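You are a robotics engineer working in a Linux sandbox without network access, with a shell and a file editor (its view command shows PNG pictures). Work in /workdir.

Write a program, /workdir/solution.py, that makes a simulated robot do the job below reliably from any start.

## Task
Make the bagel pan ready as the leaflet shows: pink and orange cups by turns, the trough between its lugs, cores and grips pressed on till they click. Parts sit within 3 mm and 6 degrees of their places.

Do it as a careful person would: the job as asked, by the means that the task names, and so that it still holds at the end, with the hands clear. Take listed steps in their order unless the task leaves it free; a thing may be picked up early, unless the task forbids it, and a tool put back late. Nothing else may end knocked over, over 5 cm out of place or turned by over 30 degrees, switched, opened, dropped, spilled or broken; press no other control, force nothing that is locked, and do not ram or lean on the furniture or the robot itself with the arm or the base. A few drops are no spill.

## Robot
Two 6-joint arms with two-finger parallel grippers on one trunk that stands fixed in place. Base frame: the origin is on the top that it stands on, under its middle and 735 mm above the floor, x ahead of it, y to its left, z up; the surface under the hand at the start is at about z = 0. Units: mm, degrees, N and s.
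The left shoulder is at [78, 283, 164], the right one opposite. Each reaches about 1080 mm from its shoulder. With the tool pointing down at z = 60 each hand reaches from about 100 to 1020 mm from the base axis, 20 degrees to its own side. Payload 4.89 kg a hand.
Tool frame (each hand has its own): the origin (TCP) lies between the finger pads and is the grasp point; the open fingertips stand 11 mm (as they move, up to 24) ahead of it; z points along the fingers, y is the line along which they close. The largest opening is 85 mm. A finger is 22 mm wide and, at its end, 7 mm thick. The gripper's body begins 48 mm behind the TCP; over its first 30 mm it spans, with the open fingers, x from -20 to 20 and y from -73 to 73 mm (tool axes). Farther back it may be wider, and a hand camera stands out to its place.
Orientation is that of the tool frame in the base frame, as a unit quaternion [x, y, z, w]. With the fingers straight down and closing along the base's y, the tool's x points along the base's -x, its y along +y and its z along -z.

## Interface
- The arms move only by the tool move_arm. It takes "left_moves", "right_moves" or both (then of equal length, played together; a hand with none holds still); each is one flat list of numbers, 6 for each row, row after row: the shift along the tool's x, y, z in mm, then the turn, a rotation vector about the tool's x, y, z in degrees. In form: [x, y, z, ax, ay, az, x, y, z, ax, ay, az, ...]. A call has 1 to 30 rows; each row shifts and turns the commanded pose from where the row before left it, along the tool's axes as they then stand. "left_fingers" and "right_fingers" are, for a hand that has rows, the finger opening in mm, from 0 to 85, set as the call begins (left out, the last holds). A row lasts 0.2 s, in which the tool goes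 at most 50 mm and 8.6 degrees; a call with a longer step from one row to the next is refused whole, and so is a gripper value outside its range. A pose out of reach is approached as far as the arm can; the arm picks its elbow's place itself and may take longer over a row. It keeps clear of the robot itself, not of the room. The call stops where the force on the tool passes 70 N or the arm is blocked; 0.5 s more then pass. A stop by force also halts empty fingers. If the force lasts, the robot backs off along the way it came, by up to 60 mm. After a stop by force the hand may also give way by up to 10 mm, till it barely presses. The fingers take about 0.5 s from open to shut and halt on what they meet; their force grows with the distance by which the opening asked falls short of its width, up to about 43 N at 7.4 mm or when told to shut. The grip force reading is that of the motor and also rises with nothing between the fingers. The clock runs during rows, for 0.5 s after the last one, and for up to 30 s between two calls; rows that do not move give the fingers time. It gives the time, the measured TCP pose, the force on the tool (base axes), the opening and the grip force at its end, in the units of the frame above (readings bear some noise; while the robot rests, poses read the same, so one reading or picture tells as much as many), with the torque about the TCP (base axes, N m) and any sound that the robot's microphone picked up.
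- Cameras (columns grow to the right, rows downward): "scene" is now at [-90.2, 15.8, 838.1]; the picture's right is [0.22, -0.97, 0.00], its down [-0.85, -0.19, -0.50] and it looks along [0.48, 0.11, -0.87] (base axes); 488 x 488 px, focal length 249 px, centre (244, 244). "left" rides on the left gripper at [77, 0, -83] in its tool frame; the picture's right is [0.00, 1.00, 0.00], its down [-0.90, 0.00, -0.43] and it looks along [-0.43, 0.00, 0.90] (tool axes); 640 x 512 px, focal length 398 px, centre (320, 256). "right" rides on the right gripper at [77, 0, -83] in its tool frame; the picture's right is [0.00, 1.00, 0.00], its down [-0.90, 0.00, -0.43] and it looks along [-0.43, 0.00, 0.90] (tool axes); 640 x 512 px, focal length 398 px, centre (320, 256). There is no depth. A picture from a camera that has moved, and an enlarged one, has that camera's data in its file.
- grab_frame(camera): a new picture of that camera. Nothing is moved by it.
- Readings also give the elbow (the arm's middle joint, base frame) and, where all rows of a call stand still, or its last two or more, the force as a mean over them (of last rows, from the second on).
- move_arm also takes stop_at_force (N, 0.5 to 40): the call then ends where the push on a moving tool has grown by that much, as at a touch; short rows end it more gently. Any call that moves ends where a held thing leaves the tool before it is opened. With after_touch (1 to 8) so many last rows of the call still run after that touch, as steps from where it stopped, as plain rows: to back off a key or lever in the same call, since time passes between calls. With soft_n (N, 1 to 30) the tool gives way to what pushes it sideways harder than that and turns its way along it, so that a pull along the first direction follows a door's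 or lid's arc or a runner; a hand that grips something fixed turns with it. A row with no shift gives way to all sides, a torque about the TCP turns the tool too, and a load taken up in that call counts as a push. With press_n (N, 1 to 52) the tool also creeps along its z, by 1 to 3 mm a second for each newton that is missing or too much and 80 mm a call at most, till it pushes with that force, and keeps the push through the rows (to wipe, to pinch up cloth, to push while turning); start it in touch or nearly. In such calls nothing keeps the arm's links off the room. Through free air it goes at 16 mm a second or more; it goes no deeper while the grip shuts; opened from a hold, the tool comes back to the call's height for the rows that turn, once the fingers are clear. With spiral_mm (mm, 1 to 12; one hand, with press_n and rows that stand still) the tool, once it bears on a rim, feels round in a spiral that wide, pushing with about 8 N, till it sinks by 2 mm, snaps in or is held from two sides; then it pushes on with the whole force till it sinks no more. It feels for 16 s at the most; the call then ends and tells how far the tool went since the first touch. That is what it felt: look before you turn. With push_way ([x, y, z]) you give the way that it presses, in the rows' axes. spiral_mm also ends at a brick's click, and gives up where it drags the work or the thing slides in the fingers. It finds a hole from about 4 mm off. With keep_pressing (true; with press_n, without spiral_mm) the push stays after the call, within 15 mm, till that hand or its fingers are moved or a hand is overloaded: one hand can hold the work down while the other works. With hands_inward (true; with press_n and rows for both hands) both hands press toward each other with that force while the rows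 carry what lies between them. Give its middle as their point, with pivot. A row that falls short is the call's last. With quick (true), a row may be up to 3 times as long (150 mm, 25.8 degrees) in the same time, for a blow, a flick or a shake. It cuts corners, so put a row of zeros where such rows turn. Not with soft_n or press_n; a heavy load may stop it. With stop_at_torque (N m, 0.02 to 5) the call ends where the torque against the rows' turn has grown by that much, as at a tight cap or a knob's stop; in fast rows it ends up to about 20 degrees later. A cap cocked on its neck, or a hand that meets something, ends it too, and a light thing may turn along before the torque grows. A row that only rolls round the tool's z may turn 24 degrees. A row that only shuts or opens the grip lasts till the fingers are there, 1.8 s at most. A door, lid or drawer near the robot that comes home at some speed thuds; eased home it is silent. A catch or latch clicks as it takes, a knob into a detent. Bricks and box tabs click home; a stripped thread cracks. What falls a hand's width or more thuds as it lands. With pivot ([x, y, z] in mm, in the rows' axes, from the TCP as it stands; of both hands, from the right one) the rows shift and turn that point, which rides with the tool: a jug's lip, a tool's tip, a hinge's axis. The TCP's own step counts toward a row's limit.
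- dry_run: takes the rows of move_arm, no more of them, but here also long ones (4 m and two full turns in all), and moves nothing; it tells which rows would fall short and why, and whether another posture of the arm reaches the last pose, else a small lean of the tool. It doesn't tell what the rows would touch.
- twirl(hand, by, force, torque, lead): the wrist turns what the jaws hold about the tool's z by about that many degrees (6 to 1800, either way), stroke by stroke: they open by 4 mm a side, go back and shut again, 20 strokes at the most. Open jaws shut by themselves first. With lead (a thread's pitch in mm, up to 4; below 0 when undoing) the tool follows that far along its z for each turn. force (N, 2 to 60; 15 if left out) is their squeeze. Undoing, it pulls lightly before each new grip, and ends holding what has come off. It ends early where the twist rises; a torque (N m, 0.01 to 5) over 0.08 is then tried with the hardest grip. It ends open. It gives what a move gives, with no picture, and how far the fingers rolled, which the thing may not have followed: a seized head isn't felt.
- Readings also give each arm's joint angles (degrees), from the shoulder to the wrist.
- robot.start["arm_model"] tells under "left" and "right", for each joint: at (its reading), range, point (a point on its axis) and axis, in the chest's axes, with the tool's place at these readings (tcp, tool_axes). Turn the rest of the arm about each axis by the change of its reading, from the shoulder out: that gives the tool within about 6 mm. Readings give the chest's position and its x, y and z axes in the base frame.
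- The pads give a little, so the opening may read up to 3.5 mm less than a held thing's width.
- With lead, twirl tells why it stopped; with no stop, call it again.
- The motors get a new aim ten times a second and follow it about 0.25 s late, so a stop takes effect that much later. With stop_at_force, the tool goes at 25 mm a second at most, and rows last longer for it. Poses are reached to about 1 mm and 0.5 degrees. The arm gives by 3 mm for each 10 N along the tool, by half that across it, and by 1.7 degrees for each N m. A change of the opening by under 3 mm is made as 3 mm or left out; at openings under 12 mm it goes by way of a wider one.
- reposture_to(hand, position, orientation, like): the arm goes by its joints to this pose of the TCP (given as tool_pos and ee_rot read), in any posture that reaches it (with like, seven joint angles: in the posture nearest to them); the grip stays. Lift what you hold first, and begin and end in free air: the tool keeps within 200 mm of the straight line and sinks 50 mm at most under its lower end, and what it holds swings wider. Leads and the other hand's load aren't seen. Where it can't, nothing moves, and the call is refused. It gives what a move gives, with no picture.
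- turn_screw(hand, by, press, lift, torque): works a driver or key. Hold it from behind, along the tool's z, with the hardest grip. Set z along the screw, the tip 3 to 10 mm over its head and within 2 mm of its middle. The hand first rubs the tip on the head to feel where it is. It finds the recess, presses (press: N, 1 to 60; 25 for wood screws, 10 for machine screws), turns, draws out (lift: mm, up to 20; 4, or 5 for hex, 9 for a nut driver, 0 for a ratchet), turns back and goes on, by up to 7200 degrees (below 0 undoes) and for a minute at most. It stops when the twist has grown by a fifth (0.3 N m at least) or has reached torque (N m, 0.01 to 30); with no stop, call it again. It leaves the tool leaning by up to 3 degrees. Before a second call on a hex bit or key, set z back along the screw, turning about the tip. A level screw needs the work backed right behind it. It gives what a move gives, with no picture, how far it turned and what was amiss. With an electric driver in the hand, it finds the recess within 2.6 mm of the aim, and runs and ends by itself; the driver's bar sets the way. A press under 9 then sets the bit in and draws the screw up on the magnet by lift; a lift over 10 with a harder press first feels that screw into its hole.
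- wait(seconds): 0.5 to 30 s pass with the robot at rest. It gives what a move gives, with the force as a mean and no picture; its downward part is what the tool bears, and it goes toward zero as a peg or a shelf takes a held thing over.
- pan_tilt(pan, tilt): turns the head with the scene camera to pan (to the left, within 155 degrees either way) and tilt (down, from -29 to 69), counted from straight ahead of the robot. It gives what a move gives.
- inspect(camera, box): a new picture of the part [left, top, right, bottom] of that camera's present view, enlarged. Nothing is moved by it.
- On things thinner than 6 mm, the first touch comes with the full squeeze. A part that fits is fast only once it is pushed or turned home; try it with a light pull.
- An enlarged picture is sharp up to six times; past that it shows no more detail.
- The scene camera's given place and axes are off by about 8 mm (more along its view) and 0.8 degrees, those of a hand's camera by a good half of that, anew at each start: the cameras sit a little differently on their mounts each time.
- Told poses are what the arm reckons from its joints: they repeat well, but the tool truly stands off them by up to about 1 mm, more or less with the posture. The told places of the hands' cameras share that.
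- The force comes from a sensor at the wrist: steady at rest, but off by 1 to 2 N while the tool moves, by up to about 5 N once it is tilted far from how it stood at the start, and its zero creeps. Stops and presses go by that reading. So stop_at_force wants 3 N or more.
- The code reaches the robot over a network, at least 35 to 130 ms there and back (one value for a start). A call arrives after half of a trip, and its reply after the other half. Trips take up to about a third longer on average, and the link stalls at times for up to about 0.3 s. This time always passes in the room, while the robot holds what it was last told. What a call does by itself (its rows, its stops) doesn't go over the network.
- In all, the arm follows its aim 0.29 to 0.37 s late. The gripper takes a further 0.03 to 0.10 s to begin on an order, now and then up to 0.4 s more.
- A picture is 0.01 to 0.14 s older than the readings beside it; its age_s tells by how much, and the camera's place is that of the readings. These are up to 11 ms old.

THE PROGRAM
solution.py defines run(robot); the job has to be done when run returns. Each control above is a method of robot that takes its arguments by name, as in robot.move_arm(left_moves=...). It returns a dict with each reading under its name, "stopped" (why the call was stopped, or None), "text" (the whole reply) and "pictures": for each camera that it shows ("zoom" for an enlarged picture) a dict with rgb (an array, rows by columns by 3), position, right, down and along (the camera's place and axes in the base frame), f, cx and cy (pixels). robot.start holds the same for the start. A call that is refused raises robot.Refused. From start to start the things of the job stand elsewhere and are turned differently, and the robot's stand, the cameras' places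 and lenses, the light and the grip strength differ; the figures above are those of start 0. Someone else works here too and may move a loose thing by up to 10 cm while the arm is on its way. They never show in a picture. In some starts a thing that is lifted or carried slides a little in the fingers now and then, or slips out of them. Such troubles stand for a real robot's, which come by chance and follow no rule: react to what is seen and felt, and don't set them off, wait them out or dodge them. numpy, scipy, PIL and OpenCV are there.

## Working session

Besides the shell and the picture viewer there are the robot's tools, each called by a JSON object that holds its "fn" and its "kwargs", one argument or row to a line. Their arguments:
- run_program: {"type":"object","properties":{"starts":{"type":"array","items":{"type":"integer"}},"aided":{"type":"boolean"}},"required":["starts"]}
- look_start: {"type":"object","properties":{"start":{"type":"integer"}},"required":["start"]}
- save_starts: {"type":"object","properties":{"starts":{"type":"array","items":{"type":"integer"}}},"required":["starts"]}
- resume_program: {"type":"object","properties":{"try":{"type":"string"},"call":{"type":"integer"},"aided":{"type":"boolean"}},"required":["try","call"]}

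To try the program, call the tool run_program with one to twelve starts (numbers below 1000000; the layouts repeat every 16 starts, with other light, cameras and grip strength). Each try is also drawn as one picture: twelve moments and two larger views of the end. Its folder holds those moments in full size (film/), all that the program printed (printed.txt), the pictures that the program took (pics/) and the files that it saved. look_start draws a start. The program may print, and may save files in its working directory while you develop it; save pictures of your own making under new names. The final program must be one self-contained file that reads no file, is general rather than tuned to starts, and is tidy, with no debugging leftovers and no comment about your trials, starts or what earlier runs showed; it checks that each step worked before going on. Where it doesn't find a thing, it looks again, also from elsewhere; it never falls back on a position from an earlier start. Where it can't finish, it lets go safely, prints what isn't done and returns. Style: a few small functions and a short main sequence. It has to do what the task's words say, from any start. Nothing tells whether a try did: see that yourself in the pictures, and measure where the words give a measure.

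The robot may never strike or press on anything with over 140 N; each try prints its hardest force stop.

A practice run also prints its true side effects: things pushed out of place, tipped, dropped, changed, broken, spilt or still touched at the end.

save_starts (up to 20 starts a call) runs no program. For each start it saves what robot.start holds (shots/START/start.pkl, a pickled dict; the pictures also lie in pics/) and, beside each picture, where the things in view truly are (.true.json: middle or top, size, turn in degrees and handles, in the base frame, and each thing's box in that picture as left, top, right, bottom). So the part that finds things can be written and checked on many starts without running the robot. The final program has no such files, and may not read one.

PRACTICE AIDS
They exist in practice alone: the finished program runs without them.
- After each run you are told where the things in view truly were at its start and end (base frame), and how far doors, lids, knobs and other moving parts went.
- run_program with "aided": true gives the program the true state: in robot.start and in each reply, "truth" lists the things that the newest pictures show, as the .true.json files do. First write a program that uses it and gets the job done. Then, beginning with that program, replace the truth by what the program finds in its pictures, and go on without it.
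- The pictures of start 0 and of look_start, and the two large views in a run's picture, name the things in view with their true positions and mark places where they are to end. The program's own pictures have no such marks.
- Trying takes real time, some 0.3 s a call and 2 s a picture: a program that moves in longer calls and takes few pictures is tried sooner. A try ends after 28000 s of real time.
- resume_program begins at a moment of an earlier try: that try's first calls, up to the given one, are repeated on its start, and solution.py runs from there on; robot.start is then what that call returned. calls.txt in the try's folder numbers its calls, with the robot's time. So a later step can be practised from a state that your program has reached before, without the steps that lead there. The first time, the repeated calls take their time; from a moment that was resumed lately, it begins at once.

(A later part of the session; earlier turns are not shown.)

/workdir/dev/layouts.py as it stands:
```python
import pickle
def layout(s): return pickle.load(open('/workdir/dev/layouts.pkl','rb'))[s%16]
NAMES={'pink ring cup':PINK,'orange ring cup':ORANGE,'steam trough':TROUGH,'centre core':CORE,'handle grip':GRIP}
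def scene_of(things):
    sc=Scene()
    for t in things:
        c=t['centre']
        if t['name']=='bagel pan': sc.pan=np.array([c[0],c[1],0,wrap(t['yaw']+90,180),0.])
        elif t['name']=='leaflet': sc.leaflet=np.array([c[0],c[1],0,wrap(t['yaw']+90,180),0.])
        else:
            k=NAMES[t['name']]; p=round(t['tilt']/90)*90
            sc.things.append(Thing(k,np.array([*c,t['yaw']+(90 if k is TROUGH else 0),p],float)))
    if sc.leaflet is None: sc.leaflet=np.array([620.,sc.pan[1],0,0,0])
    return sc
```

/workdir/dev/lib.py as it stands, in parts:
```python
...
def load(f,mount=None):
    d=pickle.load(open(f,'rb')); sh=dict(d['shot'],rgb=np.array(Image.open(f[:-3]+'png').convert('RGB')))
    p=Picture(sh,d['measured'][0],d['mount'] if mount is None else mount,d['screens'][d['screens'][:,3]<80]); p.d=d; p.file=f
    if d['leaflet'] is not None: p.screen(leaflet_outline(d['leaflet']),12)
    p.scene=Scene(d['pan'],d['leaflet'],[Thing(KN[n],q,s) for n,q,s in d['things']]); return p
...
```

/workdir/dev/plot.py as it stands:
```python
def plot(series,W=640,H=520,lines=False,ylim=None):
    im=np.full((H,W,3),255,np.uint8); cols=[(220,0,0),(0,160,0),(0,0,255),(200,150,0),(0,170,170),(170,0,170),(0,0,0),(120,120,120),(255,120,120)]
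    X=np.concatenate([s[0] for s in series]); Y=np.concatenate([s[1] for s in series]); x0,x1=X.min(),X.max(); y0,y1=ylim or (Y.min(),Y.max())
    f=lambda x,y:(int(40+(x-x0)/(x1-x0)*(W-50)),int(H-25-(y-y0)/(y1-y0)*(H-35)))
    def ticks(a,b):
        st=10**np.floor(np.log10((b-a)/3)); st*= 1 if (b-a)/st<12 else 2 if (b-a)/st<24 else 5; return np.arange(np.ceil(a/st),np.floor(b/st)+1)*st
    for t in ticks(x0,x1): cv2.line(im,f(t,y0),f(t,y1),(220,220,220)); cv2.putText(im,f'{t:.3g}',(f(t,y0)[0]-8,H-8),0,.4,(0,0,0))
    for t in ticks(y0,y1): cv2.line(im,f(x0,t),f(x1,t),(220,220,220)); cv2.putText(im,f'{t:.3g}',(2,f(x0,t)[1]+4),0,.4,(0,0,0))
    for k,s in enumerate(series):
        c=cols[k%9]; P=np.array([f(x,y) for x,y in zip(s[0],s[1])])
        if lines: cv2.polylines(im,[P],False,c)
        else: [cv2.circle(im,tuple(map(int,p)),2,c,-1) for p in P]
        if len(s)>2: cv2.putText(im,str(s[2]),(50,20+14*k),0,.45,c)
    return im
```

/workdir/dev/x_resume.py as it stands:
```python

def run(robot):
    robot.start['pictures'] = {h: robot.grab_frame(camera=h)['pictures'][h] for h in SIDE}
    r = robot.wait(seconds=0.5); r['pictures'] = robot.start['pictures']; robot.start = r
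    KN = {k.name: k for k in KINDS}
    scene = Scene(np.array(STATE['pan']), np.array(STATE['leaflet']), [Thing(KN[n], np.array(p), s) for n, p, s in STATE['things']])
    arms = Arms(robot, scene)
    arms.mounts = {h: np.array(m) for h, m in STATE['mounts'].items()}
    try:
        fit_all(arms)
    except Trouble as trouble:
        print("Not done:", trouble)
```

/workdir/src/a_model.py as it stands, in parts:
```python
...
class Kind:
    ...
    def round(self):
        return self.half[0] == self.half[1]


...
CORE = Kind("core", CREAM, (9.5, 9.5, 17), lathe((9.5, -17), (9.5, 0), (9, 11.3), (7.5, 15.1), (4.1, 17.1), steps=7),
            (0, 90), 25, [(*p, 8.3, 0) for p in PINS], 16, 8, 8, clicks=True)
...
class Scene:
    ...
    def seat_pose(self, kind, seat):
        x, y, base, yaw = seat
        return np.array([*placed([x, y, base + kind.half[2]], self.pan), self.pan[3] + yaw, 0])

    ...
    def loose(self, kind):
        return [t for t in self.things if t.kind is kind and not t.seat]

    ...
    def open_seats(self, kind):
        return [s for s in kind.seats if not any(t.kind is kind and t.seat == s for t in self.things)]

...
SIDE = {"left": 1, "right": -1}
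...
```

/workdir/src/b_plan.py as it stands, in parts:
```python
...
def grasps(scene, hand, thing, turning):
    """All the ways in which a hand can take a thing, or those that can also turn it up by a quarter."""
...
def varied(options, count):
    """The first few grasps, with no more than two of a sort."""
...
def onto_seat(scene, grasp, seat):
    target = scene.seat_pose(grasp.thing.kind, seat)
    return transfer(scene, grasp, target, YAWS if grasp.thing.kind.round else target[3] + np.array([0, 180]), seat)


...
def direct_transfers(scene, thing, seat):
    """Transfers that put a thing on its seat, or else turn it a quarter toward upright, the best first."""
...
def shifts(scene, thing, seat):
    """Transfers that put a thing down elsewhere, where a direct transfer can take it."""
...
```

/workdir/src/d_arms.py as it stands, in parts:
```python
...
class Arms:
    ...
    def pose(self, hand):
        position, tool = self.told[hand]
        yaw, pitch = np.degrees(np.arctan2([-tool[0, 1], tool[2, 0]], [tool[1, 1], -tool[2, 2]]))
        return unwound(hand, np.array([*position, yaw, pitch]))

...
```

```bash
cd /workdir && cat src/d_arms.py src/e_job.py
```

```text
# ---------------------------------------------------------------- moving

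STILL = [0.0] * 6


class Arms:
    """Moves the hands and keeps track of the poses that they were told."""

    def __init__(self, robot, scene):
        self.robot, self.scene, self.reading = robot, scene, robot.start
        self.clicks = 0
        self.told = {hand: self.measured(hand) for hand in SIDE}
        self.mounts = {hand: told_mount(robot.start["pictures"][hand], self.told[hand][0]) for hand in SIDE}

    def measured(self, hand):
        return (np.array(self.reading[hand + "_tool_pos"], float),
                Rotation.from_quat(self.reading[hand + "_ee_rot"]).as_matrix())

    def pose(self, hand):
        position, tool = self.told[hand]
        yaw, pitch = np.degrees(np.arctan2([-tool[0, 1], tool[2, 0]], [tool[1, 1], -tool[2, 2]]))
        return unwound(hand, np.array([*position, yaw, pitch]))

    def opening(self, hand):
        return self.reading[hand + "_gripper_width"]

    def holds(self, hand):
        return self.opening(hand) > 8 and self.reading[hand + "_gripper_force"] > 1.5

    def rows(self, hand, poses):
        (position, tool), rows = self.told[hand], []
        for pose in poses:
            turn = Rotation.from_matrix(tool.T @ tool_axes(pose)).as_rotvec(degrees=True)
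            rows.append([*map(float, (pose[:3] - position) @ tool), *map(float, turn)])
            position, tool = pose[:3], tool_axes(pose)
        return rows

    def path(self, hand, waypoints, step, turn):
        corners = [self.pose(hand), *waypoints]
        return np.vstack([line(a, b, step, turn)[1:] for a, b in zip(corners, corners[1:])])

    def can_follow(self, hand, waypoints):
        """Asks the robot whether the arm gets through these waypoints."""
        path = next(p for p in (self.path(hand, waypoints, 50 * k, 15 * k) for k in (1, 1.5, 2, 3, 6)) if len(p) <= 30)
        try:
            return "fall short" not in self.robot.dry_run(**{hand + "_moves": sum(self.rows(hand, path), [])})["text"]
        except self.robot.Refused:
            return False

    def play(self, hand, rows, fingers=None, **options):
        if fingers is not None:
            options[hand + "_fingers"] = float(fingers)
        self.reading = self.robot.move_arm(**{hand + "_moves": sum(rows, [])}, **options)
        self.clicks += any(sound in self.reading["text"].partition("heard")[2] for sound in ("snap", "click"))
        return self.reading["stopped"]

    def follow(self, hand, waypoints, fingers=None, step=40.0, **options):
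        """Goes through the waypoints; tells why it stopped short, if it did."""
        path = self.path(hand, waypoints, step, 7.5)
        rows = self.rows(hand, path) + [STILL]
        for first in range(0, len(rows), 30):
            if self.play(hand, rows[first:first + 30], fingers, **options):
                self.told[hand] = self.measured(hand)
                return self.reading["stopped"]
        position, tool = self.measured(hand)
        miss = position - path[-1, :3]
        twist = Rotation.from_matrix(tool_axes(path[-1]).T @ tool).as_rotvec()
        trust = 1.0 if np.linalg.norm(miss) > 2 or np.linalg.norm(twist) > 0.02 else 0.3
        self.told[hand] = (path[-1, :3] + trust * miss,
                           tool_axes(path[-1]) @ Rotation.from_rotvec(trust * twist).as_matrix())
        return "the arm fell short" if np.linalg.norm(miss) > 8 else None

    def go(self, hand, waypoints, fingers=None, **options):
        """Goes through the waypoints; if the arm meets something, it backs off and shuns that pose."""
        path = np.vstack([self.pose(hand), self.path(hand, waypoints, 20, 7.5)])
        stopped = self.follow(hand, waypoints, fingers, **options)
        if stopped and "left the tool" not in stopped:
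            self.scene.blocked.append((hand, self.pose(hand)))
            self.follow(hand, path[np.argmin(length(path, self.pose(hand)))::-1][:5], step=20.0)
        if stopped:
            raise Trouble(stopped)

    def lower(self, hand, pose, force, step=3.0):
        """Feels its way to a pose; tells whether it met something first."""
        return bool(self.follow(hand, [pose], step=step, stop_at_force=force))

    def set_fingers(self, hand, opening):
        for _ in range(3):
            before = self.opening(hand)
            self.play(hand, [STILL] * 3, opening)
            if abs(self.opening(hand) - opening) < 1.5 or abs(self.opening(hand) - before) < 1:
                break

    def lift(self, hand, height):
        self.follow(hand, [raised(self.pose(hand), max(height - self.pose(hand)[2], 0))], step=20.0)

    def find_route(self, hand, goal, balls, then=()):
        """A clear way to the goal that the arm can follow, and on through the waypoints then; or None."""
        other = OTHER[hand]
        if length(self.pose(other), PARKED[other]) > 20:
            self.go(other, self.first_route(other, PARKED[other], hand_balls(85)) or [PARKED[other]], 85)
        return self.first_route(hand, goal, balls, then)

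    def first_route(self, hand, goal, balls, then=()):
        for _, route in zip(range(4), routes(self.scene, hand, self.pose(hand), goal, balls)):
            if self.can_follow(hand, [*route, *then]):
                return route
        return None

    def travel(self, hand, goals, grasp=None):
        """Takes the hand, open or with a grasp, to the first of these poses that it can; tells whether it did."""
        for goal in goals[:4]:
            route = self.find_route(hand, goal, grasp.balls() if grasp else hand_balls(85))
            if route:
                self.go(hand, route, None if grasp else 85)
                return True
        return False

    def look(self, hand, grasp=None):
        """A picture from a hand's camera, without the robot, the leaflet and what the hand holds."""
        shot = self.robot.grab_frame(camera=hand)["pictures"][hand]
        screens = [all_balls(h, self.pose(h), self.opening(h)) for h in (hand, OTHER[hand])]
        picture = Picture(shot, self.measured(hand)[0], self.mounts[hand], np.vstack([*screens, POLE]))
        if self.scene.leaflet is not None:
            picture.screen(leaflet_outline(self.scene.leaflet), 12)
        if grasp:
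            picture.screen(grasp.outline(self.pose(hand)), 5)
        return picture


# ---------------------------------------------------------------- looking round

OVERVIEWS = ([340, 230, 400, 0, -10], [270, 210, 340, 0, 30], [360, 60, 420, 0, 10])  # of the left hand
LOOKOUTS = [(430, 400), (40, 230), (220, 250), (560, 250), (230, 520), (0, 110), (380, 130), (560, 520), (120, 60)]


def start_up(arms):
    """Parks the hands, finds the leaflet and the pan, and calibrates both cameras on the pan."""
    scene, pictures = arms.scene, {hand: [] for hand in SIDE}
    for hand in SIDE:
        arms.lift(hand, 390)
    for hand in SIDE:
        arms.go(hand, [raised(PARKED[hand], 90), PARKED[hand]])
    for views in (OVERVIEWS[:2], OVERVIEWS[2:]):
        for hand, side in SIDE.items():
            pictures[hand] += [arms.look(hand) for view in views if arms.travel(hand, [np.array(view) * [1.0, side, 1, 1, 1]])]
        scene.leaflet = find_leaflet(sum(pictures.values(), []))
        if scene.leaflet is not None:
            for picture in sum(pictures.values(), []):
                picture.screen(leaflet_outline(scene.leaflet), 15)
            scene.pan = find_pan(sum(pictures.values(), []))
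            if scene.pan is not None:
                break
    else:
        raise Trouble("the leaflet and the pan were not found")
    for hand in ("right", "left"):
        calibrate_hand(arms, hand, pictures[hand])
    for picture in sum(pictures.values(), []):
        track_things(scene, picture)


def calibrate_hand(arms, hand, pictures):
    scene = arms.scene
    for distance in (270, 330, 300):
        for yaw, pitches in ((0, (25, 10, 0)), (-80, (10, 0, 25)), (80, (10, 0, 25)), (0, (-10, 0))):
            views = viewpoints(scene, hand, scene.pan[:3] + 24 * UP, distance, yaw + np.array([0, 15, -15, 30, -30]), pitches)
            if arms.travel(hand, views):
                pictures.append(arms.look(hand))
        pan = find_pan(pictures)
        if pan is not None:
            mount, pan, agreement = calibrate(pictures, arms.mounts[hand], pan)
            scene.move_pan(pan)
            if agreement > 0.65 and len(pictures) > 3:
                arms.mounts[hand] = mount
                return
        pictures.clear()
    raise Trouble(f"the {hand} camera could not be calibrated on the pan")


def observe(arms, hand):
    """Brings the loose things up to date with a new picture, and returns those that it shows."""
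    return track_things(arms.scene, arms.look(hand))


def look_at(arms, point, distance, yaw=0.0):
    """Observes a point on the table with the nearer hand, if that can get there."""
    hand = "left" if point[1] > 0 else "right"
    if arms.travel(hand, viewpoints(arms.scene, hand, np.array([*point[:2], 0.0]), distance, yaw + YAWS)):
        observe(arms, hand)


def missing(scene, kind):
    """Whether too few things of a kind are known, or only such as could not be picked."""
    loose = scene.loose(kind)
    return len(loose) < len(scene.open_seats(kind)) or min(map(scene.failures, loose), default=0) > 1


def look_for(arms, kind, yaw=0.0):
    """Looks over the table, part by part, till all things of a kind are found."""
    scene = arms.scene
    hints = [scene.last_seen[kind][:2]] if kind in scene.last_seen else []
    first = 1 if sum(point[1] for point in hints or [t.pose for t in scene.loose(kind)]) > 0 else -1
    for x, y in hints + [(x, y * side) for side in (first, -first) for x, y in LOOKOUTS]:
        if missing(scene, kind):
            look_at(arms, (x, y), 340, yaw - 90 * np.sign(y) * (x < 150))


# ---------------------------------------------------------------- picking and placing

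NUDGES = [(0, 0), (0, 0), (0, 1.3), (0, -1.3), (1.3, 0), (-1.3, 0), (0, 2.6), (0, -2.6)]


def set_out(arms, kind):
    """Chooses the next transfer of a thing of this kind, and takes the hand above that thing."""
    scene = arms.scene
    seat = max(scene.open_seats(kind), key=lambda s: scene.seat_pose(kind, s)[0])
    things = sorted(scene.loose(kind), key=lambda t: (scene.failures(t), t.pose[4],
                                                      -np.hypot(t.pose[0] - 60, abs(t.pose[1]) - 420)))
    for plan in (direct_transfers, shifts):
        for thing in things:
            for _, move in zip(range(8), plan(scene, thing, seat)):
                grasp, opening = move.grasp, wide(thing, move.grasp.width)
                onward = next(routes(scene, grasp.hand, grasp.above, move.hover, grasp.balls()), None)
                route = onward and arms.find_route(grasp.hand, grasp.above, hand_balls(85, opening),
                                                   [grasp.pose, grasp.above, *onward, move.release])
                if route:
                    arms.go(grasp.hand, route, opening)
                    return move
    raise Trouble(f"no {kind.name} is where a hand can take it")


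def aim(arms, grasp):
    """Looks at a thing from above it and returns the grasp that suits it as it lies now."""
    scene, thing, before = arms.scene, grasp.thing, grasp.thing.pose
    if thing not in observe(arms, grasp.hand):
        if thing in scene.things:
            scene.forget(thing)
            scene.failed.append(grasp.pose)
        raise Trouble(f"the {thing.kind.name} is not where it was")
    change = thing.pose - before
    change[3] = wrap(change[3], 360 if before[4] else 180) * (before[4] == 90 or not thing.kind.round)
    thing.pose = before + change
    pose = grasp.pose + change
    pose[:3] = thing.pose[:3] - tool_axes(pose) @ ((before[:3] - grasp.pose[:3]) @ tool_axes(grasp.pose))
    if length(thing.pose, before) > 25 or np.isinf(landing_costs(
            scene, grasp.hand, pose[None], (wide(thing, grasp.width), grasp.width), CARRY, scene.low_blocks([thing]))):
        raise Trouble(f"the {thing.kind.name} has to be taken another way")
    return replace(grasp, pose=pose)


def pick(arms, grasp):
    """Takes a thing and lifts it; returns the grasp as the hand came to stand."""
    hand, kind = grasp.hand, grasp.thing.kind
    arms.go(hand, [grasp.above])
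    arms.lower(hand, grasp.pose, 7, 5)
    if arms.pose(hand)[2] < grasp.pose[2] + 2:
        arms.set_fingers(hand, 0)
    if not (arms.holds(hand) and -5 - kind.gives < arms.opening(hand) - grasp.width < 3):
        arms.scene.failed.append(grasp.pose)
        let_go(arms, grasp, grasp.above[2])
        raise Trouble(f"the fingers did not get hold of the {kind.name}")
    arms.scene.forget(grasp.thing)
    miss = (arms.measured(hand)[0] - grasp.pose[:3]) @ tool_axes(grasp.pose)
    grasp = replace(grasp, pose=grasp.pose + [*tool_axes(grasp.pose) @ (miss * [1, 0, 1]), 0, 0])
    if cramped(grasp.thing):
        arms.follow(hand, [grasp.pose + [*axes(grasp.pose * [1, 1, 1, 1, 0]) @ [25, 0, 5], 0, 0]], step=8.0)
    arms.lift(hand, grasp.above[2])
    return grasp


def let_go(arms, grasp, height):
    arms.set_fingers(grasp.hand, loosened(grasp.width))
    arms.lift(grasp.hand, height)
    arms.set_fingers(grasp.hand, 85)


def carry(arms, move):
    """Takes a held thing above its target."""
    if not (move and arms.holds(move.grasp.hand) and arms.travel(move.grasp.hand, [move.hover], move.grasp)):
        raise Trouble("a part could not be carried to its place")


def line_up(arms, move):
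    """Carries a thing over its seat and measures it and the pan there; returns the transfer that then fits."""
    scene, grasp, seat = arms.scene, move.grasp, move.seat
    hand, kind = grasp.hand, grasp.thing.kind
    for _ in range(4):
        carry(arms, move)
        seen = track_pan(scene, arms.look(hand, grasp))
        if not seen:
            view_pan(arms, hand, grasp)
        target = scene.seat_pose(kind, seat)
        target[3] = move.target[3] + wrap(target[3] - move.target[3], 180) * (not kind.round)
        release = release_poses(grasp, target, [target[3]])[0]
        if length(release, move.release) < (12 if seen else 3):
            move = replace(move, grasp=grasp, release=release, target=target)
            if not seen:
                carry(arms, move)
            return move
        move = onto_seat(scene, grasp, seat)
    raise Trouble(f"the {kind.name} could not be lined up with its seat")


def view_pan(arms, hand, grasp=None):
    """Finds the pan afresh from high above it, and returns that picture."""
    scene = arms.scene
    for distance, yaw in ((290, 0), (380, 60), (380, -60)):
        if arms.travel(hand, viewpoints(scene, hand, scene.pan[:3], distance, yaw + YAWS), grasp):
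            picture = arms.look(hand, grasp)
            if refind_pan(scene, picture):
                return picture
    raise Trouble("the pan was not found again")


def insert(arms, move, nudge):
    """Lowers a thing into its seat and presses it home if it has to click; tells whether it went in.

    A cup is only set on the tip of its pin: its hole lets it slide down once the fingers stop squeezing it."""
    hand, kind, clicks = move.grasp.hand, move.grasp.thing.kind, arms.clicks
    release = move.release + [*axes(move.target) @ [*nudge, 0], 0, 0]
    arms.go(hand, [raised(release, kind.entry + 5)], step=10.0)
    arms.lower(hand, raised(release, -4), kind.push, 1.5)
    log('insert', kind.name, nudge, arms.pose(hand) - release)
    if arms.pose(hand)[2] > release[2] + kind.caught:
        return False
    for force in (22, 32) if kind.clicks else ():
        if arms.clicks == clicks:
            arms.lower(hand, raised(arms.pose(hand), -force / 2), force, 1.5)
    return arms.clicks > clicks or not kind.clicks


def put_on_seat(arms, move):
    """Fits a held thing, lets it go and checks that it has clicked or is seen on its seat."""
    scene, hand, kind = arms.scene, move.grasp.hand, move.grasp.thing.kind
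    for nudge in NUDGES:
        move = line_up(arms, move)
        went_in = insert(arms, move, nudge)
        if went_in or not arms.holds(hand):
            break
        arms.lift(hand, move.hover[2])
    else:
        raise Trouble(f"the {kind.name} does not go onto its seat")
    let_go(arms, move.grasp, move.hover[2])
    thing, picture = Thing(kind, move.target, move.seat), arms.look(hand)
    scene.things.append(thing)
    track_pan(scene, picture)
    if not (went_in if kind.clicks else is_seated(picture, thing)):
        scene.forget(thing)
        raise Trouble(f"the {kind.name} is not on its seat")
    track_things(scene, picture)


def put_on_table(arms, move):
    carry(arms, move)
    hand = move.grasp.hand
    arms.go(hand, [raised(move.release, 20)], step=10.0)
    arms.lower(hand, raised(move.release, -6), 4)
    let_go(arms, move.grasp, move.hover[2])
    arms.scene.things.append(Thing(move.grasp.thing.kind, move.target))
    observe(arms, hand)


def put_aside(arms, grasp):
    """Puts a thing that is still held back on the table as it lay; failing that, on whatever is under it."""
    scene, hand, thing = arms.scene, grasp.hand, grasp.thing
    arms.lift(hand, grasp.above[2])
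    for spot in free_spots(scene, hand, thing):
        with suppress(Trouble):
            if arms.holds(hand):
                return put_on_table(arms, onto_table(scene, grasp, spot, thing.pose[4]))
    if arms.holds(hand):
        arms.lower(hand, raised(arms.pose(hand), grasp.pose[2] - arms.pose(hand)[2]), 4)
    scene.last_seen[thing.kind] = arms.pose(hand)
    let_go(arms, grasp, grasp.above[2])
    observe(arms, hand)


def bring_one(arms, kind):
    """Brings a thing of this kind onto a seat, or a step nearer to that."""
    move = set_out(arms, kind)
    log('MOVE', kind.name, move.grasp.hand, move.grasp.thing.pose, move.grasp.pose, '->', move.target, move.release, move.seat, round(move.cost))
    grasp = pick(arms, aim(arms, move.grasp))
    move = replace(move, grasp=grasp, release=release_poses(grasp, move.target, [move.target[3]])[0])
    try:
        (put_on_seat if move.seat else put_on_table)(arms, move)
    except Trouble as trouble:
        log('TROUBLE0', trouble)
        put_aside(arms, grasp)
        raise


def review(arms):
    """Looks at the pan as a whole and strikes off the trough and the cups if they are not on their seats."""
    scene = arms.scene
    picture = view_pan(arms, min(SIDE, key=lambda hand: length(arms.pose(hand), scene.pan)))
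    for thing in [t for t in scene.things if t.seat and not t.kind.clicks and not is_seated(picture, t)]:
        scene.forget(thing)
    track_things(scene, picture)


def next_kind(scene):
    return next(filter(scene.open_seats, KINDS), None)


def fit_all(arms):
    """Fits the things in the leaflet's order, with a review after each step of it and after each trouble."""
    scene, troubles, doubt = arms.scene, 0, False
    while kind := next_kind(scene):
        try:
            if doubt:
                review(arms)
                doubt = False
                continue
            look_for(arms, kind, 60.0 * troubles)
            bring_one(arms, kind)
            doubt = not scene.open_seats(kind)
        except Trouble as trouble:
            log('TROUBLE', trouble)
            troubles, doubt = troubles + 1, not doubt
            if troubles > 4:
                raise


def run(robot):
    scene = Scene()
    arms = Arms(robot, scene)
    try:
        start_up(arms)
        for kind in KINDS:
            look_for(arms, kind)
        log('THINGS', [(t.kind.name, t.pose) for t in scene.things])
        fit_all(arms)
    except Trouble as trouble:
        print("Not done:", trouble)
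    for hand in SIDE:
        arms.travel(hand, [PARKED[hand]])
```

```bash
cd /workdir && cat dev/proxy.py; cat dev/lg.sh dev/summ.sh; dev/lg.sh 025_start43 1 140 220
```

```text
import pickle as _pk, time as _time
from PIL import Image as _Im
np.set_printoptions(suppress=True, precision=2, linewidth=200)
_LOG = open('log.txt', 'w')
def log(*a): print(*a, file=_LOG, flush=True)
class _Proxy:
    def __init__(s, robot): s._r = robot; s.start = robot.start; s.Refused = robot.Refused; s.n = 0; s.truth = robot.start.get('truth'); s.last = robot.start
    def __getattr__(s, name):
        f = getattr(s._r, name)
        def call(**kw):
            s.n += 1
            try: r = f(**kw)
            except Exception as e: log(s.n, name, 'EXC', e); raise
            if r.get('truth') is not None and r.get('pictures'): s.truth = r['truth']
            if name == 'dry_run':
                if 'every row' not in r['text']: log(s.n, 'dry', r['text'][:260].replace('\n', ' | '))
            elif name == 'move_arm':
                s.last = r
                h = 'left' if 'left_moves' in kw else 'right'
                ex = [l[:150] for l in r['text'].split('\n') if l and not l.startswith(('left_', 'right_', 'chest', 'head', 'time_s', 'left joints', 'right joints', 'truth'))]
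                log(s.n, f"t{r['time_s']} {h} n{len(kw[h + '_moves']) // 6}", {k: v for k, v in kw.items() if 'moves' not in k}, r[h + '_tool_pos'], 'F', r[h + '_contact_force'], 'w', r[h + '_gripper_width'], r[h + '_gripper_force'], *ex)
            return r
        return call
_look = Arms.look
def _look2(self, hand, grasp=None):
    p = _look(self, hand, grasp); r = self.robot
    _Im.fromarray(p.shot['rgb']).save(f'p{r.n:03d}.png')
    _pk.dump(dict(shot={k: v for k, v in p.shot.items() if k != 'rgb'}, hand=hand, measured=self.measured(hand), mount=self.mounts[hand], screens=p.screens, truth=r.truth,
                  poses={h: self.pose(h) for h in SIDE}, opening=self.opening(hand), pan=self.scene.pan, leaflet=self.scene.leaflet,
                  things=[(t.kind.name, t.pose, t.seat) for t in self.scene.things]), open(f'p{r.n:03d}.pkl', 'wb'))
    t = min(r.truth, key=lambda t: np.linalg.norm(np.array(t['centre']) - self.measured(hand)[0])) if r.truth else None
    log(r.n, 'look', hand, self.pose(hand), *([t['name'], t['centre'], 'yaw', t['yaw'], 'tilt', t.get('tilt'), 'rel', (np.array(t['centre']) - self.measured(hand)[0]) @ self.measured(hand)[1]] if t else []))
    return p
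Arms.look = _look2
_run = run
def run(robot):
    t = _time.time(); _run(_Proxy(robot)); log('real', round(_time.time() - t), 'cpu', round(_time.process_time()))
#!/bin/bash
# lg.sh RUN_START FROM TO
awk -v a=$2 -v b=$3 '$1 ~ /^[0-9]+$/ {n=$1} n>=a && n<=b' /workdir/runs/$1/log.txt | sed -E "s/ +/ /g; s/\[ /[/g; s/np.float64//g; s/; the commanded pose.*//; s/the force on the tool changed by as much as was asked/touch/; s/\((left|right) hand\)//; s/'(left|right)_fingers'/f/; s/'stop_at_force'/stop/" | cut -c1-${4:-170}
#!/bin/bash
# usage: summ.sh RUN
for d in /workdir/runs/$1_start*; do python3 - $d <<'PY'
import sys,re
d=sys.argv[1]; out=''
for l in open(d+'/log.txt'):
    if l.startswith('MOVE'): out+=' | '+l.split()[1][0]+l.split(' [')[0].split()[-1][0].upper()+('' if 'None' not in l else '*')
    elif l.startswith('insert'): out+=' %.0f'%float(re.findall(r'\[(.*?)\]',l)[0].split()[2])
    elif l.startswith('touch'): out+=' t%.0f'%float(re.findall(r'\[(.*?)\]',l)[0].split()[2])
    elif l.startswith('TROUBLE '): out+=' {'+l[8:60].strip()+'}'
    elif 'heard' in l: out+=' '+re.findall(r'heard: (\w+)',l)[0].replace('snap','!')
    elif l.startswith('real'): out+=' '+l.strip()
    if 'left the tool' in l and l[0].isdigit(): out+=' LOST@'+l.split()[0]
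print(d.split('/')[-1],out)
PY
done
5 t551.3 right n14 {f: 85.0} [444.8, -398.3, 242.8] F [0.1, -2.2, 0.5] w 85.3 0.1
6 look right [444.8 -398.3 242.8 0.58 9.87] handle grip [415.0, -285.0, 9.0] yaw 16.0 tilt 90 rel [-11.83 113.86 235.12]
8 t555.2 right n13 {f: 85.0} [61.1, -154.8, 229.5] F [0.3, -3.4, 1.8] w 85.3 0.0
9 look right [61.1 -154.8 229.5 74.66 25.07] centre core [141.0, -134.0, 26.0] yaw -105.0 tilt 0 rel [-123.5 -71.86 166.78]
11 t558.6 right n11 {f: 85.0} [295.2, -249.7, 229.5] F [-1.7, -4.0, 0.6] w 85.3 0.2
12 look right [295.54 -249.91 229.51 -0.01 25.05] handle grip [357.0, -225.0, 13.0] yaw -89.0 tilt 0 rel [-148.06 24.3 169.68]
14 t563.9 right n19 {f: 85.0} [506.1, -303.1, 229.8] F [0.2, 1.1, 0.6] w 85.3 0.1
15 look right [506.37 -303.39 229.6 -135.03 24.99] handle grip [415.0, -285.0, 9.0] yaw 16.0 tilt 90 rel [-140.08 -77.42 178.23]
17 t569.1 right n20 {f: 85.0} [306.5, -519.4, 230.0] F [-1.3, -4.3, 1.2] w 85.3 0.1
18 look right [305.93 -519.82 229.66 -0.03 24.91] centre core [160.0, -393.0, 10.0] yaw 3.0 tilt 90 rel [41.37 126.21 261.15]
20 t573.0 right n14 {f: 85.0} [72.3, -90.8, 230.0] F [-1.1, -5.1, 1.7] w 85.3 0.0
21 look right [72.87 -90.53 229.66 15.03 25.02] centre core [141.0, -134.0, 26.0] yaw -105.0 tilt 0 rel [-136.39 -58.99 161.61]
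23 t576.4 right n11 {f: 85.0} [433.8, -76.5, 229.8] F [-0.8, -4.2, 1.7] w 85.3 0.0
24 look right [433.6 -76.49 229.6 44.97 24.99] centre core [260.0, -45.0, 26.0] yaw -99.0 tilt 0 rel [5.28 144.76 227.48]
26 t583.2 right n26 {f: 85.0} [506.9, -573.0, 229.9] F [0.0, 1.7, -0.1] w 85.3 0.0
27 look right [506.61 -573.36 229.63 -134.92 25.02] handle grip [415.0, -285.0, 9.0] yaw 16.0 tilt 90 rel [33.48 -268.75 258.54]
29 t590.6 right n30 {f: 85.0} [120.9, 16.4, 230.0] F [1.0, -3.3, 1.6] w 85.3 0.1
30 t591.5 right n1 {f: 85.0} [121.0, 16.3, 230.1] F [0.7, -3.3, 1.5] w 85.3 0.1
31 look right [120.3 15.87 229.69 89.96 25.05] centre core [140.0, -46.0, 26.0] yaw -75.0 tilt 0 rel [-30.46 -18.44 211.26]
32 dry right hand would fall short: row 10, 11, 12, 18, 19, 20, 21, 22, 23, 24 (row 10: the arm would meet the robot's body; short by 19.0 mm and 0.0 degrees; another posture of the arm reaches the last pose)
33 dry right hand would fall short: row 11, 12, 13, 19, 20, 21, 22, 23, 24, 25 (row 11: the arm would meet the robot's body; short by 19.0 mm and 0.0 degrees; another posture of the arm reaches the last pose)
34 dry right hand would fall short: row 11, 12, 13, 19, 20, 21, 22, 23, 24, 25 (row 11: the arm would meet the robot's body; short by 19.0 mm and 0.0 degrees; another posture of the arm reaches the last pose)
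35 dry right hand would fall short: row 10, 11, 12, 18, 19, 20, 21, 22, 23, 24 (row 10: the arm would meet the robot's body; short by 19.0 mm and 0.0 degrees; another posture of the arm reaches the last pose)
36 dry right hand would fall short: row 10, 11, 12, 17, 18, 19, 20, 21, 22, 23 (row 10: the arm would meet the robot's body; short by 19.0 mm and 0.0 degrees; another posture of the arm reaches the last pose)
37 dry right hand would fall short: row 11, 12, 13, 18, 19, 20, 21, 22, 23, 24 (row 11: the arm would meet the robot's body; short by 19.0 mm and 0.0 degrees; another posture of the arm reaches the last pose)
38 dry right hand would fall short: row 11, 12, 13, 18, 19, 20, 21, 22, 23, 24 (row 11: the arm would meet the robot's body; short by 19.0 mm and 0.0 degrees; another posture of the arm reaches the last pose)
39 dry right hand would fall short: row 10, 11, 12, 17, 18, 19, 20, 21, 22, 23 (row 10: the arm would meet the robot's body; short by 19.0 mm and 0.0 degrees; another posture of the arm reaches the last pose)
40 dry right hand would fall short: row 10, 11, 12, 18, 19, 20, 21, 22, 23, 24, 25 (row 10: the arm would meet the robot's body; short by 20.0 mm and 0.0 degrees; another posture of the arm reaches the last pose)
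41 dry right hand would fall short: row 11, 12, 13, 19, 20, 21, 22, 23, 24, 25, 26 (row 11: the arm would meet the robot's body; short by 20.0 mm and 0.0 degrees; another posture of the arm reaches the last pose)
42 dry right hand would fall short: row 10, 11, 12, 18, 19, 20, 21, 22, 23, 24, 25 (row 10: the arm would meet the robot's body; short by 20.0 mm and 0.0 degrees; another posture of the arm reaches the last pose)
43 dry right hand would fall short: row 10, 11, 12, 18, 19, 20, 21, 22, 23, 24, 25 (row 10: the arm would meet the robot's body; short by 20.0 mm and 0.0 degrees; another posture of the arm reaches the last pose)
44 dry right hand would fall short: row 10, 11, 12, 17, 18, 19, 20, 21, 22, 23 (row 10: the arm would meet the robot's body; short by 19.0 mm and 0.0 degrees; another posture of the arm reaches the last pose)
45 dry right hand would fall short: row 11, 12, 13, 18, 19, 20, 21, 22, 23, 24 (row 11: the arm would meet the robot's body; short by 19.0 mm and 0.0 degrees; another posture of the arm reaches the last pose)
46 dry right hand would fall short: row 11, 12, 13, 18, 19, 20, 21, 22, 23, 24 (row 11: the arm would meet the robot's body; short by 19.0 mm and 0.0 degrees; another posture of the arm reaches the last pose)
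47 dry right hand would fall short: row 10, 11, 12, 17, 18, 19, 20, 21, 22, 23 (row 10: the arm would meet the robot's body; short by 19.0 mm and 0.0 degrees; another posture of the arm reaches the last pose)
48 dry right hand would fall short: row 10, 11, 12 (row 10: the arm would meet the robot's body; short by 19.0 mm and 0.0 degrees; another posture of the arm reaches the last pose)
49 dry right hand would fall short: row 11, 12, 13 (row 11: the arm would meet the robot's body; short by 19.0 mm and 0.0 degrees; another posture of the arm reaches the last pose)
50 dry right hand would fall short: row 11, 12, 13 (row 11: the arm would meet the robot's body; short by 19.0 mm and 0.0 degrees; another posture of the arm reaches the last pose)
51 dry right hand would fall short: row 10, 11, 12 (row 10: the arm would meet the robot's body; short by 19.0 mm and 0.0 degrees; another posture of the arm reaches the last pose)
52 dry right hand would fall short: row 10, 11, 12 (row 10: the arm would meet the robot's body; short by 19.0 mm and 0.0 degrees; another posture of the arm reaches the last pose)
53 dry right hand would fall short: row 11, 12, 13 (row 11: the arm would meet the robot's body; short by 19.0 mm and 0.0 degrees; another posture of the arm reaches the last pose)
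54 dry right hand would fall short: row 11, 12, 13 (row 11: the arm would meet the robot's body; short by 19.0 mm and 0.0 degrees; another posture of the arm reaches the last pose)
55 dry right hand would fall short: row 10, 11, 12 (row 10: the arm would meet the robot's body; short by 19.0 mm and 0.0 degrees; another posture of the arm reaches the last pose)
56 dry right hand would fall short: row 10, 11, 12 (row 10: the arm would meet the robot's body; short by 20.0 mm and 0.0 degrees; another posture of the arm reaches the last pose)
57 dry right hand would fall short: row 11, 12, 13 (row 11: the arm would meet the robot's body; short by 20.0 mm and 0.0 degrees; another posture of the arm reaches the last pose)
58 dry right hand would fall short: row 10, 11, 12 (row 10: the arm would meet the robot's body; short by 20.0 mm and 0.0 degrees; another posture of the arm reaches the last pose)
59 dry right hand would fall short: row 10, 11, 12 (row 10: the arm would meet the robot's body; short by 20.0 mm and 0.0 degrees; another posture of the arm reaches the last pose)
60 dry right hand would fall short: row 10, 11, 12, 16, 17, 18, 19, 20, 21, 22, 23, 24 (row 10: the arm would meet the robot's body; short by 21.0 mm and 0.0 degrees; another posture of the arm reaches the last pose)
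61 dry right hand would fall short: row 11, 12, 13, 17, 18, 19, 20, 21, 22, 23, 24, 25 (row 11: the arm would meet the robot's body; short by 21.0 mm and 0.0 degrees; another posture of the arm reaches the last pose)
62 dry right hand would fall short: row 10, 11, 12, 16, 17, 18, 19, 20, 21, 22, 23, 24 (row 10: the arm would meet the robot's body; short by 21.0 mm and 0.0 degrees; another posture of the arm reaches the last pose)
63 dry right hand would fall short: row 8, 9, 10, 11, 12, 16, 17, 18, 19, 20, 21, 22, 23, 24 (row 8: the arm would meet the robot's body; short by 20.0 mm and 4.0 degrees; another posture of the arm reaches the last pose
65 t600.8 right n14 {f: 85.0} [176.6, -392.0, 80.6] F [-3.4, -7.8, 1.1] w 85.3 0.0
MOVE core right [160.05 -392.8 9.5 2.8 90. ] [177.63 -391.94 26.94 2.8 50. ] -> [345. -375. 9.5 -45. 90. ] [357.44 -387.44 26.94 -45. 50. ] None 86
66 look right [177.32 -391.96 80.84 2.75 50.12] centre core [160.0, -393.0, 10.0] yaw 3.0 tilt 90 rel [-43.81 -0.35 57.8 ]
67 t602.3 right n2 {} [176.8, -392.0, 80.6] F [-3.2, -7.9, 0.8] w 85.3 0.1
68 t605.4 right n12 {stop: 7} [178.1, -392.3, 27.1] F [-2.7, -7.7, 1.2] w 85.3 0.1
69 t607.1 right n3 {f: 0.0} [178.0, -392.4, 27.0] F [-2.5, -7.6, 1.2] w 16.0 37.6
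70 t608.4 right n3 {f: 0.0} [178.0, -392.4, 27.0] F [-2.5, -7.5, 1.3] w 16.0 38.1
71 t610.1 right n5 {} [203.1, -391.3, 32.0] F [-3.3, -7.3, 1.0] w 16.0 37.3
72 t611.7 right n4 {} [203.0, -391.1, 81.5] F [-2.4, -8.2, 0.5] w 16.0 37.9
74 t614.1 right n8 {} [359.0, -388.1, 80.9] F [-2.9, -5.0, -0.4] w 16.0 37.5
75 t615.8 right n5 {} [358.3, -388.1, 46.7] F [-3.0, -4.4, 0.0] w 16.0 37.8
76 t618.3 right n10 {stop: 4} [358.0, -387.6, 26.3] F [-2.8, -5.1, 1.2] w 16.0 38.0 stopped in row 9 : touch
77 t619.8 right n3 {f: 26.0} [358.0, -387.6, 26.2] F [-3.3, -5.4, 0.0] w 26.5 0.2
78 t621.3 right n4 {} [358.5, -387.7, 81.1] F [-2.8, -4.4, -0.8] w 26.5 0.1
79 t623.1 right n3 {f: 85.0} [358.5, -387.7, 81.0] F [-3.1, -4.4, -0.6] w 84.8 0.0
80 look right [358.15 -387.63 81.03 -45.08 49.78] centre core [348.0, -371.0, 9.0] yaw 43.0 tilt 90 rel [-42.55 4.42 61.18]
82 t626.0 right n2 {f: 30.0} [356.3, -381.2, 80.5] F [-2.8, -4.7, 0.2] w 30.4 0.0
MOVE core right [347.49 -371.89 9.5 -46.73 90. ] [355.78 -380.7 26.94 -46.73 50. ] -> [395. -425. 17. -75. 0.] [390.49 -408.15 29.1 -75. -40. ] None 15
83 look right [355.94 -380.85 80.81 -46.65 50.08] centre core [348.0, -371.0, 9.0] yaw 43.0 tilt 90 rel [-46.6 0.93 55.8 ]
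84 t627.6 right n2 {} [356.3, -381.2, 80.5] F [-2.8, -5.0, 0.0] w 30.4 0.0
85 t630.8 right n12 {stop: 7} [355.6, -381.2, 27.3] F [-2.7, -5.0, 0.2] w 30.4 0.0
86 t632.3 right n3 {f: 0.0} [355.0, -380.3, 26.9] F [-2.4, -4.9, 0.7] w 16.0 37.6
87 t633.6 right n3 {f: 0.0} [355.0, -380.3, 26.9] F [-2.4, -4.8, 0.7] w 16.0 38.0
88 t635.1 right n4 {} [355.2, -380.0, 81.1] F [-3.0, -4.8, -0.5] w 16.0 37.7
90 t638.8 right n14 {} [390.2, -407.3, 82.6] F [0.7, -2.5, 1.3] w 16.0 37.7
91 t640.5 right n5 {} [390.4, -408.0, 48.0] F [1.1, -2.1, 1.8] w 16.0 37.7
92 t642.9 right n10 {stop: 4} [390.6, -408.1, 29.1] F [1.3, -2.9, 2.7] w 16.0 37.5 stopped in row 9 : touch
93 t644.5 right n3 {f: 26.0} [390.6, -408.1, 29.1] F [1.4, -2.7, 1.8] w 26.0 0.0
94 t646.0 right n4 {} [390.6, -408.2, 81.9] F [1.7, -3.1, 0.7] w 26.0 0.1
95 t647.7 right n3 {f: 85.0} [390.6, -408.2, 81.9] F [1.8, -3.1, 0.5] w 85.3 0.0
96 look right [390.6 -408.13 82.07 -74.93 -40.04] centre core [395.0, -426.0, 17.0] yaw 75.0 tilt 0 rel [27.4 -0.18 61.62]
TROUBLE no core is where a hand can take it
98 t668.5 right n15 {f: 85.0} [270.6, -46.4, 180.0] F [-1.1, -5.0, 1.0] w 85.3 0.0
99 look right [270.06 -46.3 179.94 0.07 25.02] centre core [260.0, -45.0, 26.0] yaw -99.0 tilt 0 rel [-55.66 1.31 143.98]
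refind [200.21 -45.7 0. 0.32 0. ] 0.82 0.83
seated trough [0. -0.39 0. -0.12 0. ] 0.95 0.0
seated pink cup [0.07 -0.14 0. -1.77 0. ] 1.0 0.0
seated pink cup [0.16 -0.35 0. 1.87 0. ] 0.99 0.0
seated pink cup [0.08 0.29 0. -0.38 0. ] 0.98 0.0
seated orange cup [0.48 -0.63 0. -0.77 0. ] 0.98 0.0
seated orange cup [0.22 0.09 0. 0.22 0. ] 0.98 0.07
seated orange cup [-0.26 -0.09 0. -0.69 0. ] 0.98 0.0
TROUBLE no core is where a hand can take it
101 t687.5 right n2 {f: 85.0} [270.7, -46.4, 180.0] F [-1.3, -4.9, 1.1] w 85.3 0.0
102 look right [270.12 -45.91 179.94 0.03 25.02] centre core [260.0, -45.0, 26.0] yaw -99.0 tilt 0 rel [-55.56 1.05 144.03]
refind [200.16 -45.82 0. 0.3 0. ] 0.81 0.84
seated trough [-0. -0.29 0. -0.08 0. ] 0.94 0.0
seated pink cup [0.11 -0.04 0. -1.24 0. ] 1.0 0.0
seated pink cup [0.23 -0.32 0. -0.81 0. ] 0.98 0.0
seated pink cup [0.06 0.32 0. -0.28 0. ] 0.98 0.0
seated orange cup [0.56 -0.57 0. 0.35 0. ] 0.99 0.0
seated orange cup [0.24 0.15 0. -1.65 0. ] 0.99 0.07
seated orange cup [-0.25 -0.09 0. -0.01 0. ] 0.97 0.0
TROUBLE no core is where a hand can take it
104 t706.6 right n2 {f: 85.0} [270.3, -45.6, 180.0] F [-1.0, -4.8, 1.3] w 85.3 0.0
105 look right [269.97 -45.76 179.94 0.03 25.02] centre core [260.0, -45.0, 26.0] yaw -99.0 tilt 0 rel [-55.93 0.25 143.86]
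refind [200.42 -45.88 0. 0.3 0. ] 0.81 0.84
seated trough [-0.02 -0.25 0. -0.15 0. ] 0.97 0.0
seated pink cup [0.07 -0.04 0. 0.17 0. ] 1.0 0.0
seated pink cup [0.12 -0.41 0. -0.5 0. ] 0.98 0.0
seated pink cup [-0.02 0.3 0. 0.53 0. ] 0.98 0.0
seated orange cup [0.53 -0.57 0. -0.75 0. ] 0.99 0.0
seated orange cup [0.21 0.23 0. -0.86 0. ] 0.99 0.05
seated orange cup [-0.34 -0.1 0. 2.04 0. ] 0.97 0.0
TROUBLE no core is where a hand can take it
107 t724.5 right n2 {f: 85.0} [270.3, -45.6, 180.0] F [-0.7, -4.8, 1.4] w 85.3 0.0
108 look right [270.15 -45.8 179.94 0.03 25.02] centre core [260.0, -45.0, 26.0] yaw -99.0 tilt 0 rel [-55.93 0.25 143.86]
refind [200.44 -45.91 0. 0.3 0. ] 0.81 0.84
seated trough [-0. -0.26 0. -0.14 0. ] 0.97 0.0
seated pink cup [0.06 -0.03 0. -0.64 0. ] 0.99 0.0
seated pink cup [0.16 -0.44 0. -2.7 0. ] 0.97 0.0
seated pink cup [-0.03 0.28 0. 0.4 0. ] 0.97 0.0
seated orange cup [0.53 -0.58 0. -0.76 0. ] 0.98 0.0
seated orange cup [0.18 0.23 0. -1.35 0. ] 0.99 0.04
seated orange cup [-0.31 -0.12 0. 2.45 0. ] 0.96 0.0
TROUBLE no core is where a hand can take it
real 296 cpu 95
```

```bash
cd /workdir && cat dev/lib.py; cat dev/resume.py; cat dev/t2.py
```

```text
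import pickle, glob, sys, time
from PIL import Image
for f in ('src/a_model.py','src/b_plan.py','src/c_vision.py','dev/layouts.py','dev/plot.py'): exec(compile(open('/workdir/'+f).read(),f,'exec'))
np.set_printoptions(suppress=True, precision=2, linewidth=200)
KN={k.name:k for k in KINDS}
def load(f,mount=None):
    d=pickle.load(open(f,'rb')); sh=dict(d['shot'],rgb=np.array(Image.open(f[:-3]+'png').convert('RGB')))
    p=Picture(sh,d['measured'][0],d['mount'] if mount is None else mount,d['screens'][d['screens'][:,3]<80]); p.d=d; p.file=f
    if d['leaflet'] is not None: p.screen(leaflet_outline(d['leaflet']),12)
    p.scene=Scene(d['pan'],d['leaflet'],[Thing(KN[n],q,s) for n,q,s in d['things']]); return p
def show(p,a=.35):
    col=np.array([[150,110,60],[255,255,200],[110,110,130],[255,100,220],[255,60,0],[0,200,200],[0,0,0]],np.uint8)
    return (p.shot['rgb']*(1-a)+col[p.hues]*a).astype(np.uint8)
def draw(im,p,P,c=(0,255,0)): cv2.polylines(im,[cv2.convexHull(np.round(16*p.project(P)).astype(np.int32))],True,c,1,cv2.LINE_AA,4)
def sheet(ims,n,out='/workdir/pics/a.png'):
    ims=list(ims)
    while len(ims)%n: ims.append(ims[0]*0)
    Image.fromarray(np.vstack([np.hstack(ims[i:i+n]) for i in range(0,len(ims),n)])).save(out)
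def near_truth(p):
    return min(p.d['truth'],key=lambda t:np.linalg.norm(np.array(t['centre'])-p.d['measured'][0]))
"""resume.py RUNDIR PIC [extra.py]: builds a solution.py that goes on from that picture's state; prints the call number"""
import pickle,sys,glob
d,n=sys.argv[1],int(sys.argv[2]); k=pickle.load(open(f'runs/{d}/p{n:03d}.pkl','rb')); mounts={}
for f in sorted(glob.glob(f'runs/{d}/p[0-9]*.pkl'),key=lambda f:int(f.split('/p')[-1][:-4])):
    q=pickle.load(open(f,'rb')); mounts[q['hand']]=q['mount'].tolist()
st=dict(pan=k['pan'].tolist(),leaflet=k['leaflet'].tolist(),things=[(a,b.tolist(),c) for a,b,c in k['things']],mounts=mounts)
src=''.join(open(f).read() for f in sorted(glob.glob('src/*.py')))
extra=''.join(open(f).read() for f in sys.argv[3:])
open('solution.py','w').write(src+f'\nSTATE={st!r}\n'+open('dev/x_resume.py').read()+extra+open('dev/proxy.py').read())
exec(open('/workdir/dev/lib.py').read())
p=load('runs/023_start43/p384.pkl'); sc=p.scene
th=sc.loose(CORE)[0]; print(th.pose)
seat=sc.open_seats(CORE)[0]
for h in SIDE:
    for turning in (True,False):
        print(h,turning,[(g.pose.round().tolist(),g.width,round(g.cost)) for g in grasps(sc,h,th,turning)[:8]])
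def gaps(hand,poses,op=30):
    wrist,forearm,root,slack=arm_balls(hand,poses); end=np.concatenate([in_base(hand_balls(op),poses),wrist],1)
    return np.column_stack([poses,slack,ball_gaps(end,root),block_gaps(end,FEET),ball_gaps(wrist,root),ball_gaps(forearm,root[:,:4]),ball_gaps(in_base(hand_balls(op),poses),forearm)]).round()
cur=p.d['poses']['right']
for m in list(zip(range(2),shifts(sc,th,seat))):
    g=m[1].grasp; print(g.hand,g.pose,m[1].target)
    r=next(routes(sc,g.hand,cur,g.above,hand_balls(85)),None); print(r)
    pts=[cur]+r
    print(gaps(g.hand,np.vstack([line(a,b,40,7.5) for a,b in zip(pts,pts[1:])])))
```

```bash
cd /workdir && cat > dev/t3.py <<'E'
exec(open('/workdir/dev/lib.py').read())
def log(*a): print(*a)
p=load('runs/025_start43/p099.pkl'); sc=p.scene
for t in sc.things: print(t.kind.name,t.pose,t.seat)
th=sc.loose(CORE)[0]; seat=sc.open_seats(CORE)[0]; print('seat',seat,sc.seat_pose(CORE,seat))
for h in SIDE:
    gs=grasps(sc,h,th,False)
    print(h,len(gs),[(g.pose.round().tolist(),g.width,round(g.cost)) for g in gs[:5]])
    for g in varied(gs,12):
        m=onto_seat(sc,g,seat); print('   ',g.pose, m and (m.release,m.cost))
t=time.time(); print(direct_transfers(sc,th,seat)); print(time.time()-t)
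t=time.time(); print([(m.grasp.hand,m.target) for _,m in zip(range(8),shifts(sc,th,seat))]); print(time.time()-t)
E
python3 dev/t3.py
```

```text
grip [ 357.62 -225.88   13.    -88.86    0.  ] None
grip [ 415.23 -285.96    9.    195.88   90.  ] None
trough [200.17 -46.26  16.     0.36   0.  ] (0, 0, 4.0, 0)
pink cup [260.17 -45.88  16.     0.36   0.  ] (60, 0, 4.0, 0)
pink cup [ 140.73 -134.64   16.      0.36    0.  ] (-60, -88, 4.0, 0)
pink cup [139.62  41.36  16.     0.36   0.  ] (-60, 88, 4.0, 0)
orange cup [ 260.73 -133.88   16.      0.36    0.  ] (60, -88, 4.0, 0)
orange cup [259.61  42.12  16.     0.36   0.  ] (60, 88, 4.0, 0)
orange cup [140.17 -46.64  16.     0.36   0.  ] (-60, 0, 4.0, 0)
core [ 260.73 -133.88   25.3     0.36    0.  ] (60, -88, 8.3, 0)
core [260.17 -45.88  25.3    0.36   0.  ] (60, 0, 8.3, 0)
core [259.61  42.12  25.3    0.36   0.  ] (60, 88, 8.3, 0)
core [ 140.73 -134.64   25.3     0.36    0.  ] (-60, -88, 8.3, 0)
core [140.16 -46.64  21.    -0.87   0.  ] None
core [ 395. -425.   17.  -75.    0.] None
seat (-60, 88, 8.3, 0) [139.62  41.36  25.3    0.36   0.  ]
left 0 []
right 0 []
[]
0.28336334228515625
[]
0.28304481506347656
```

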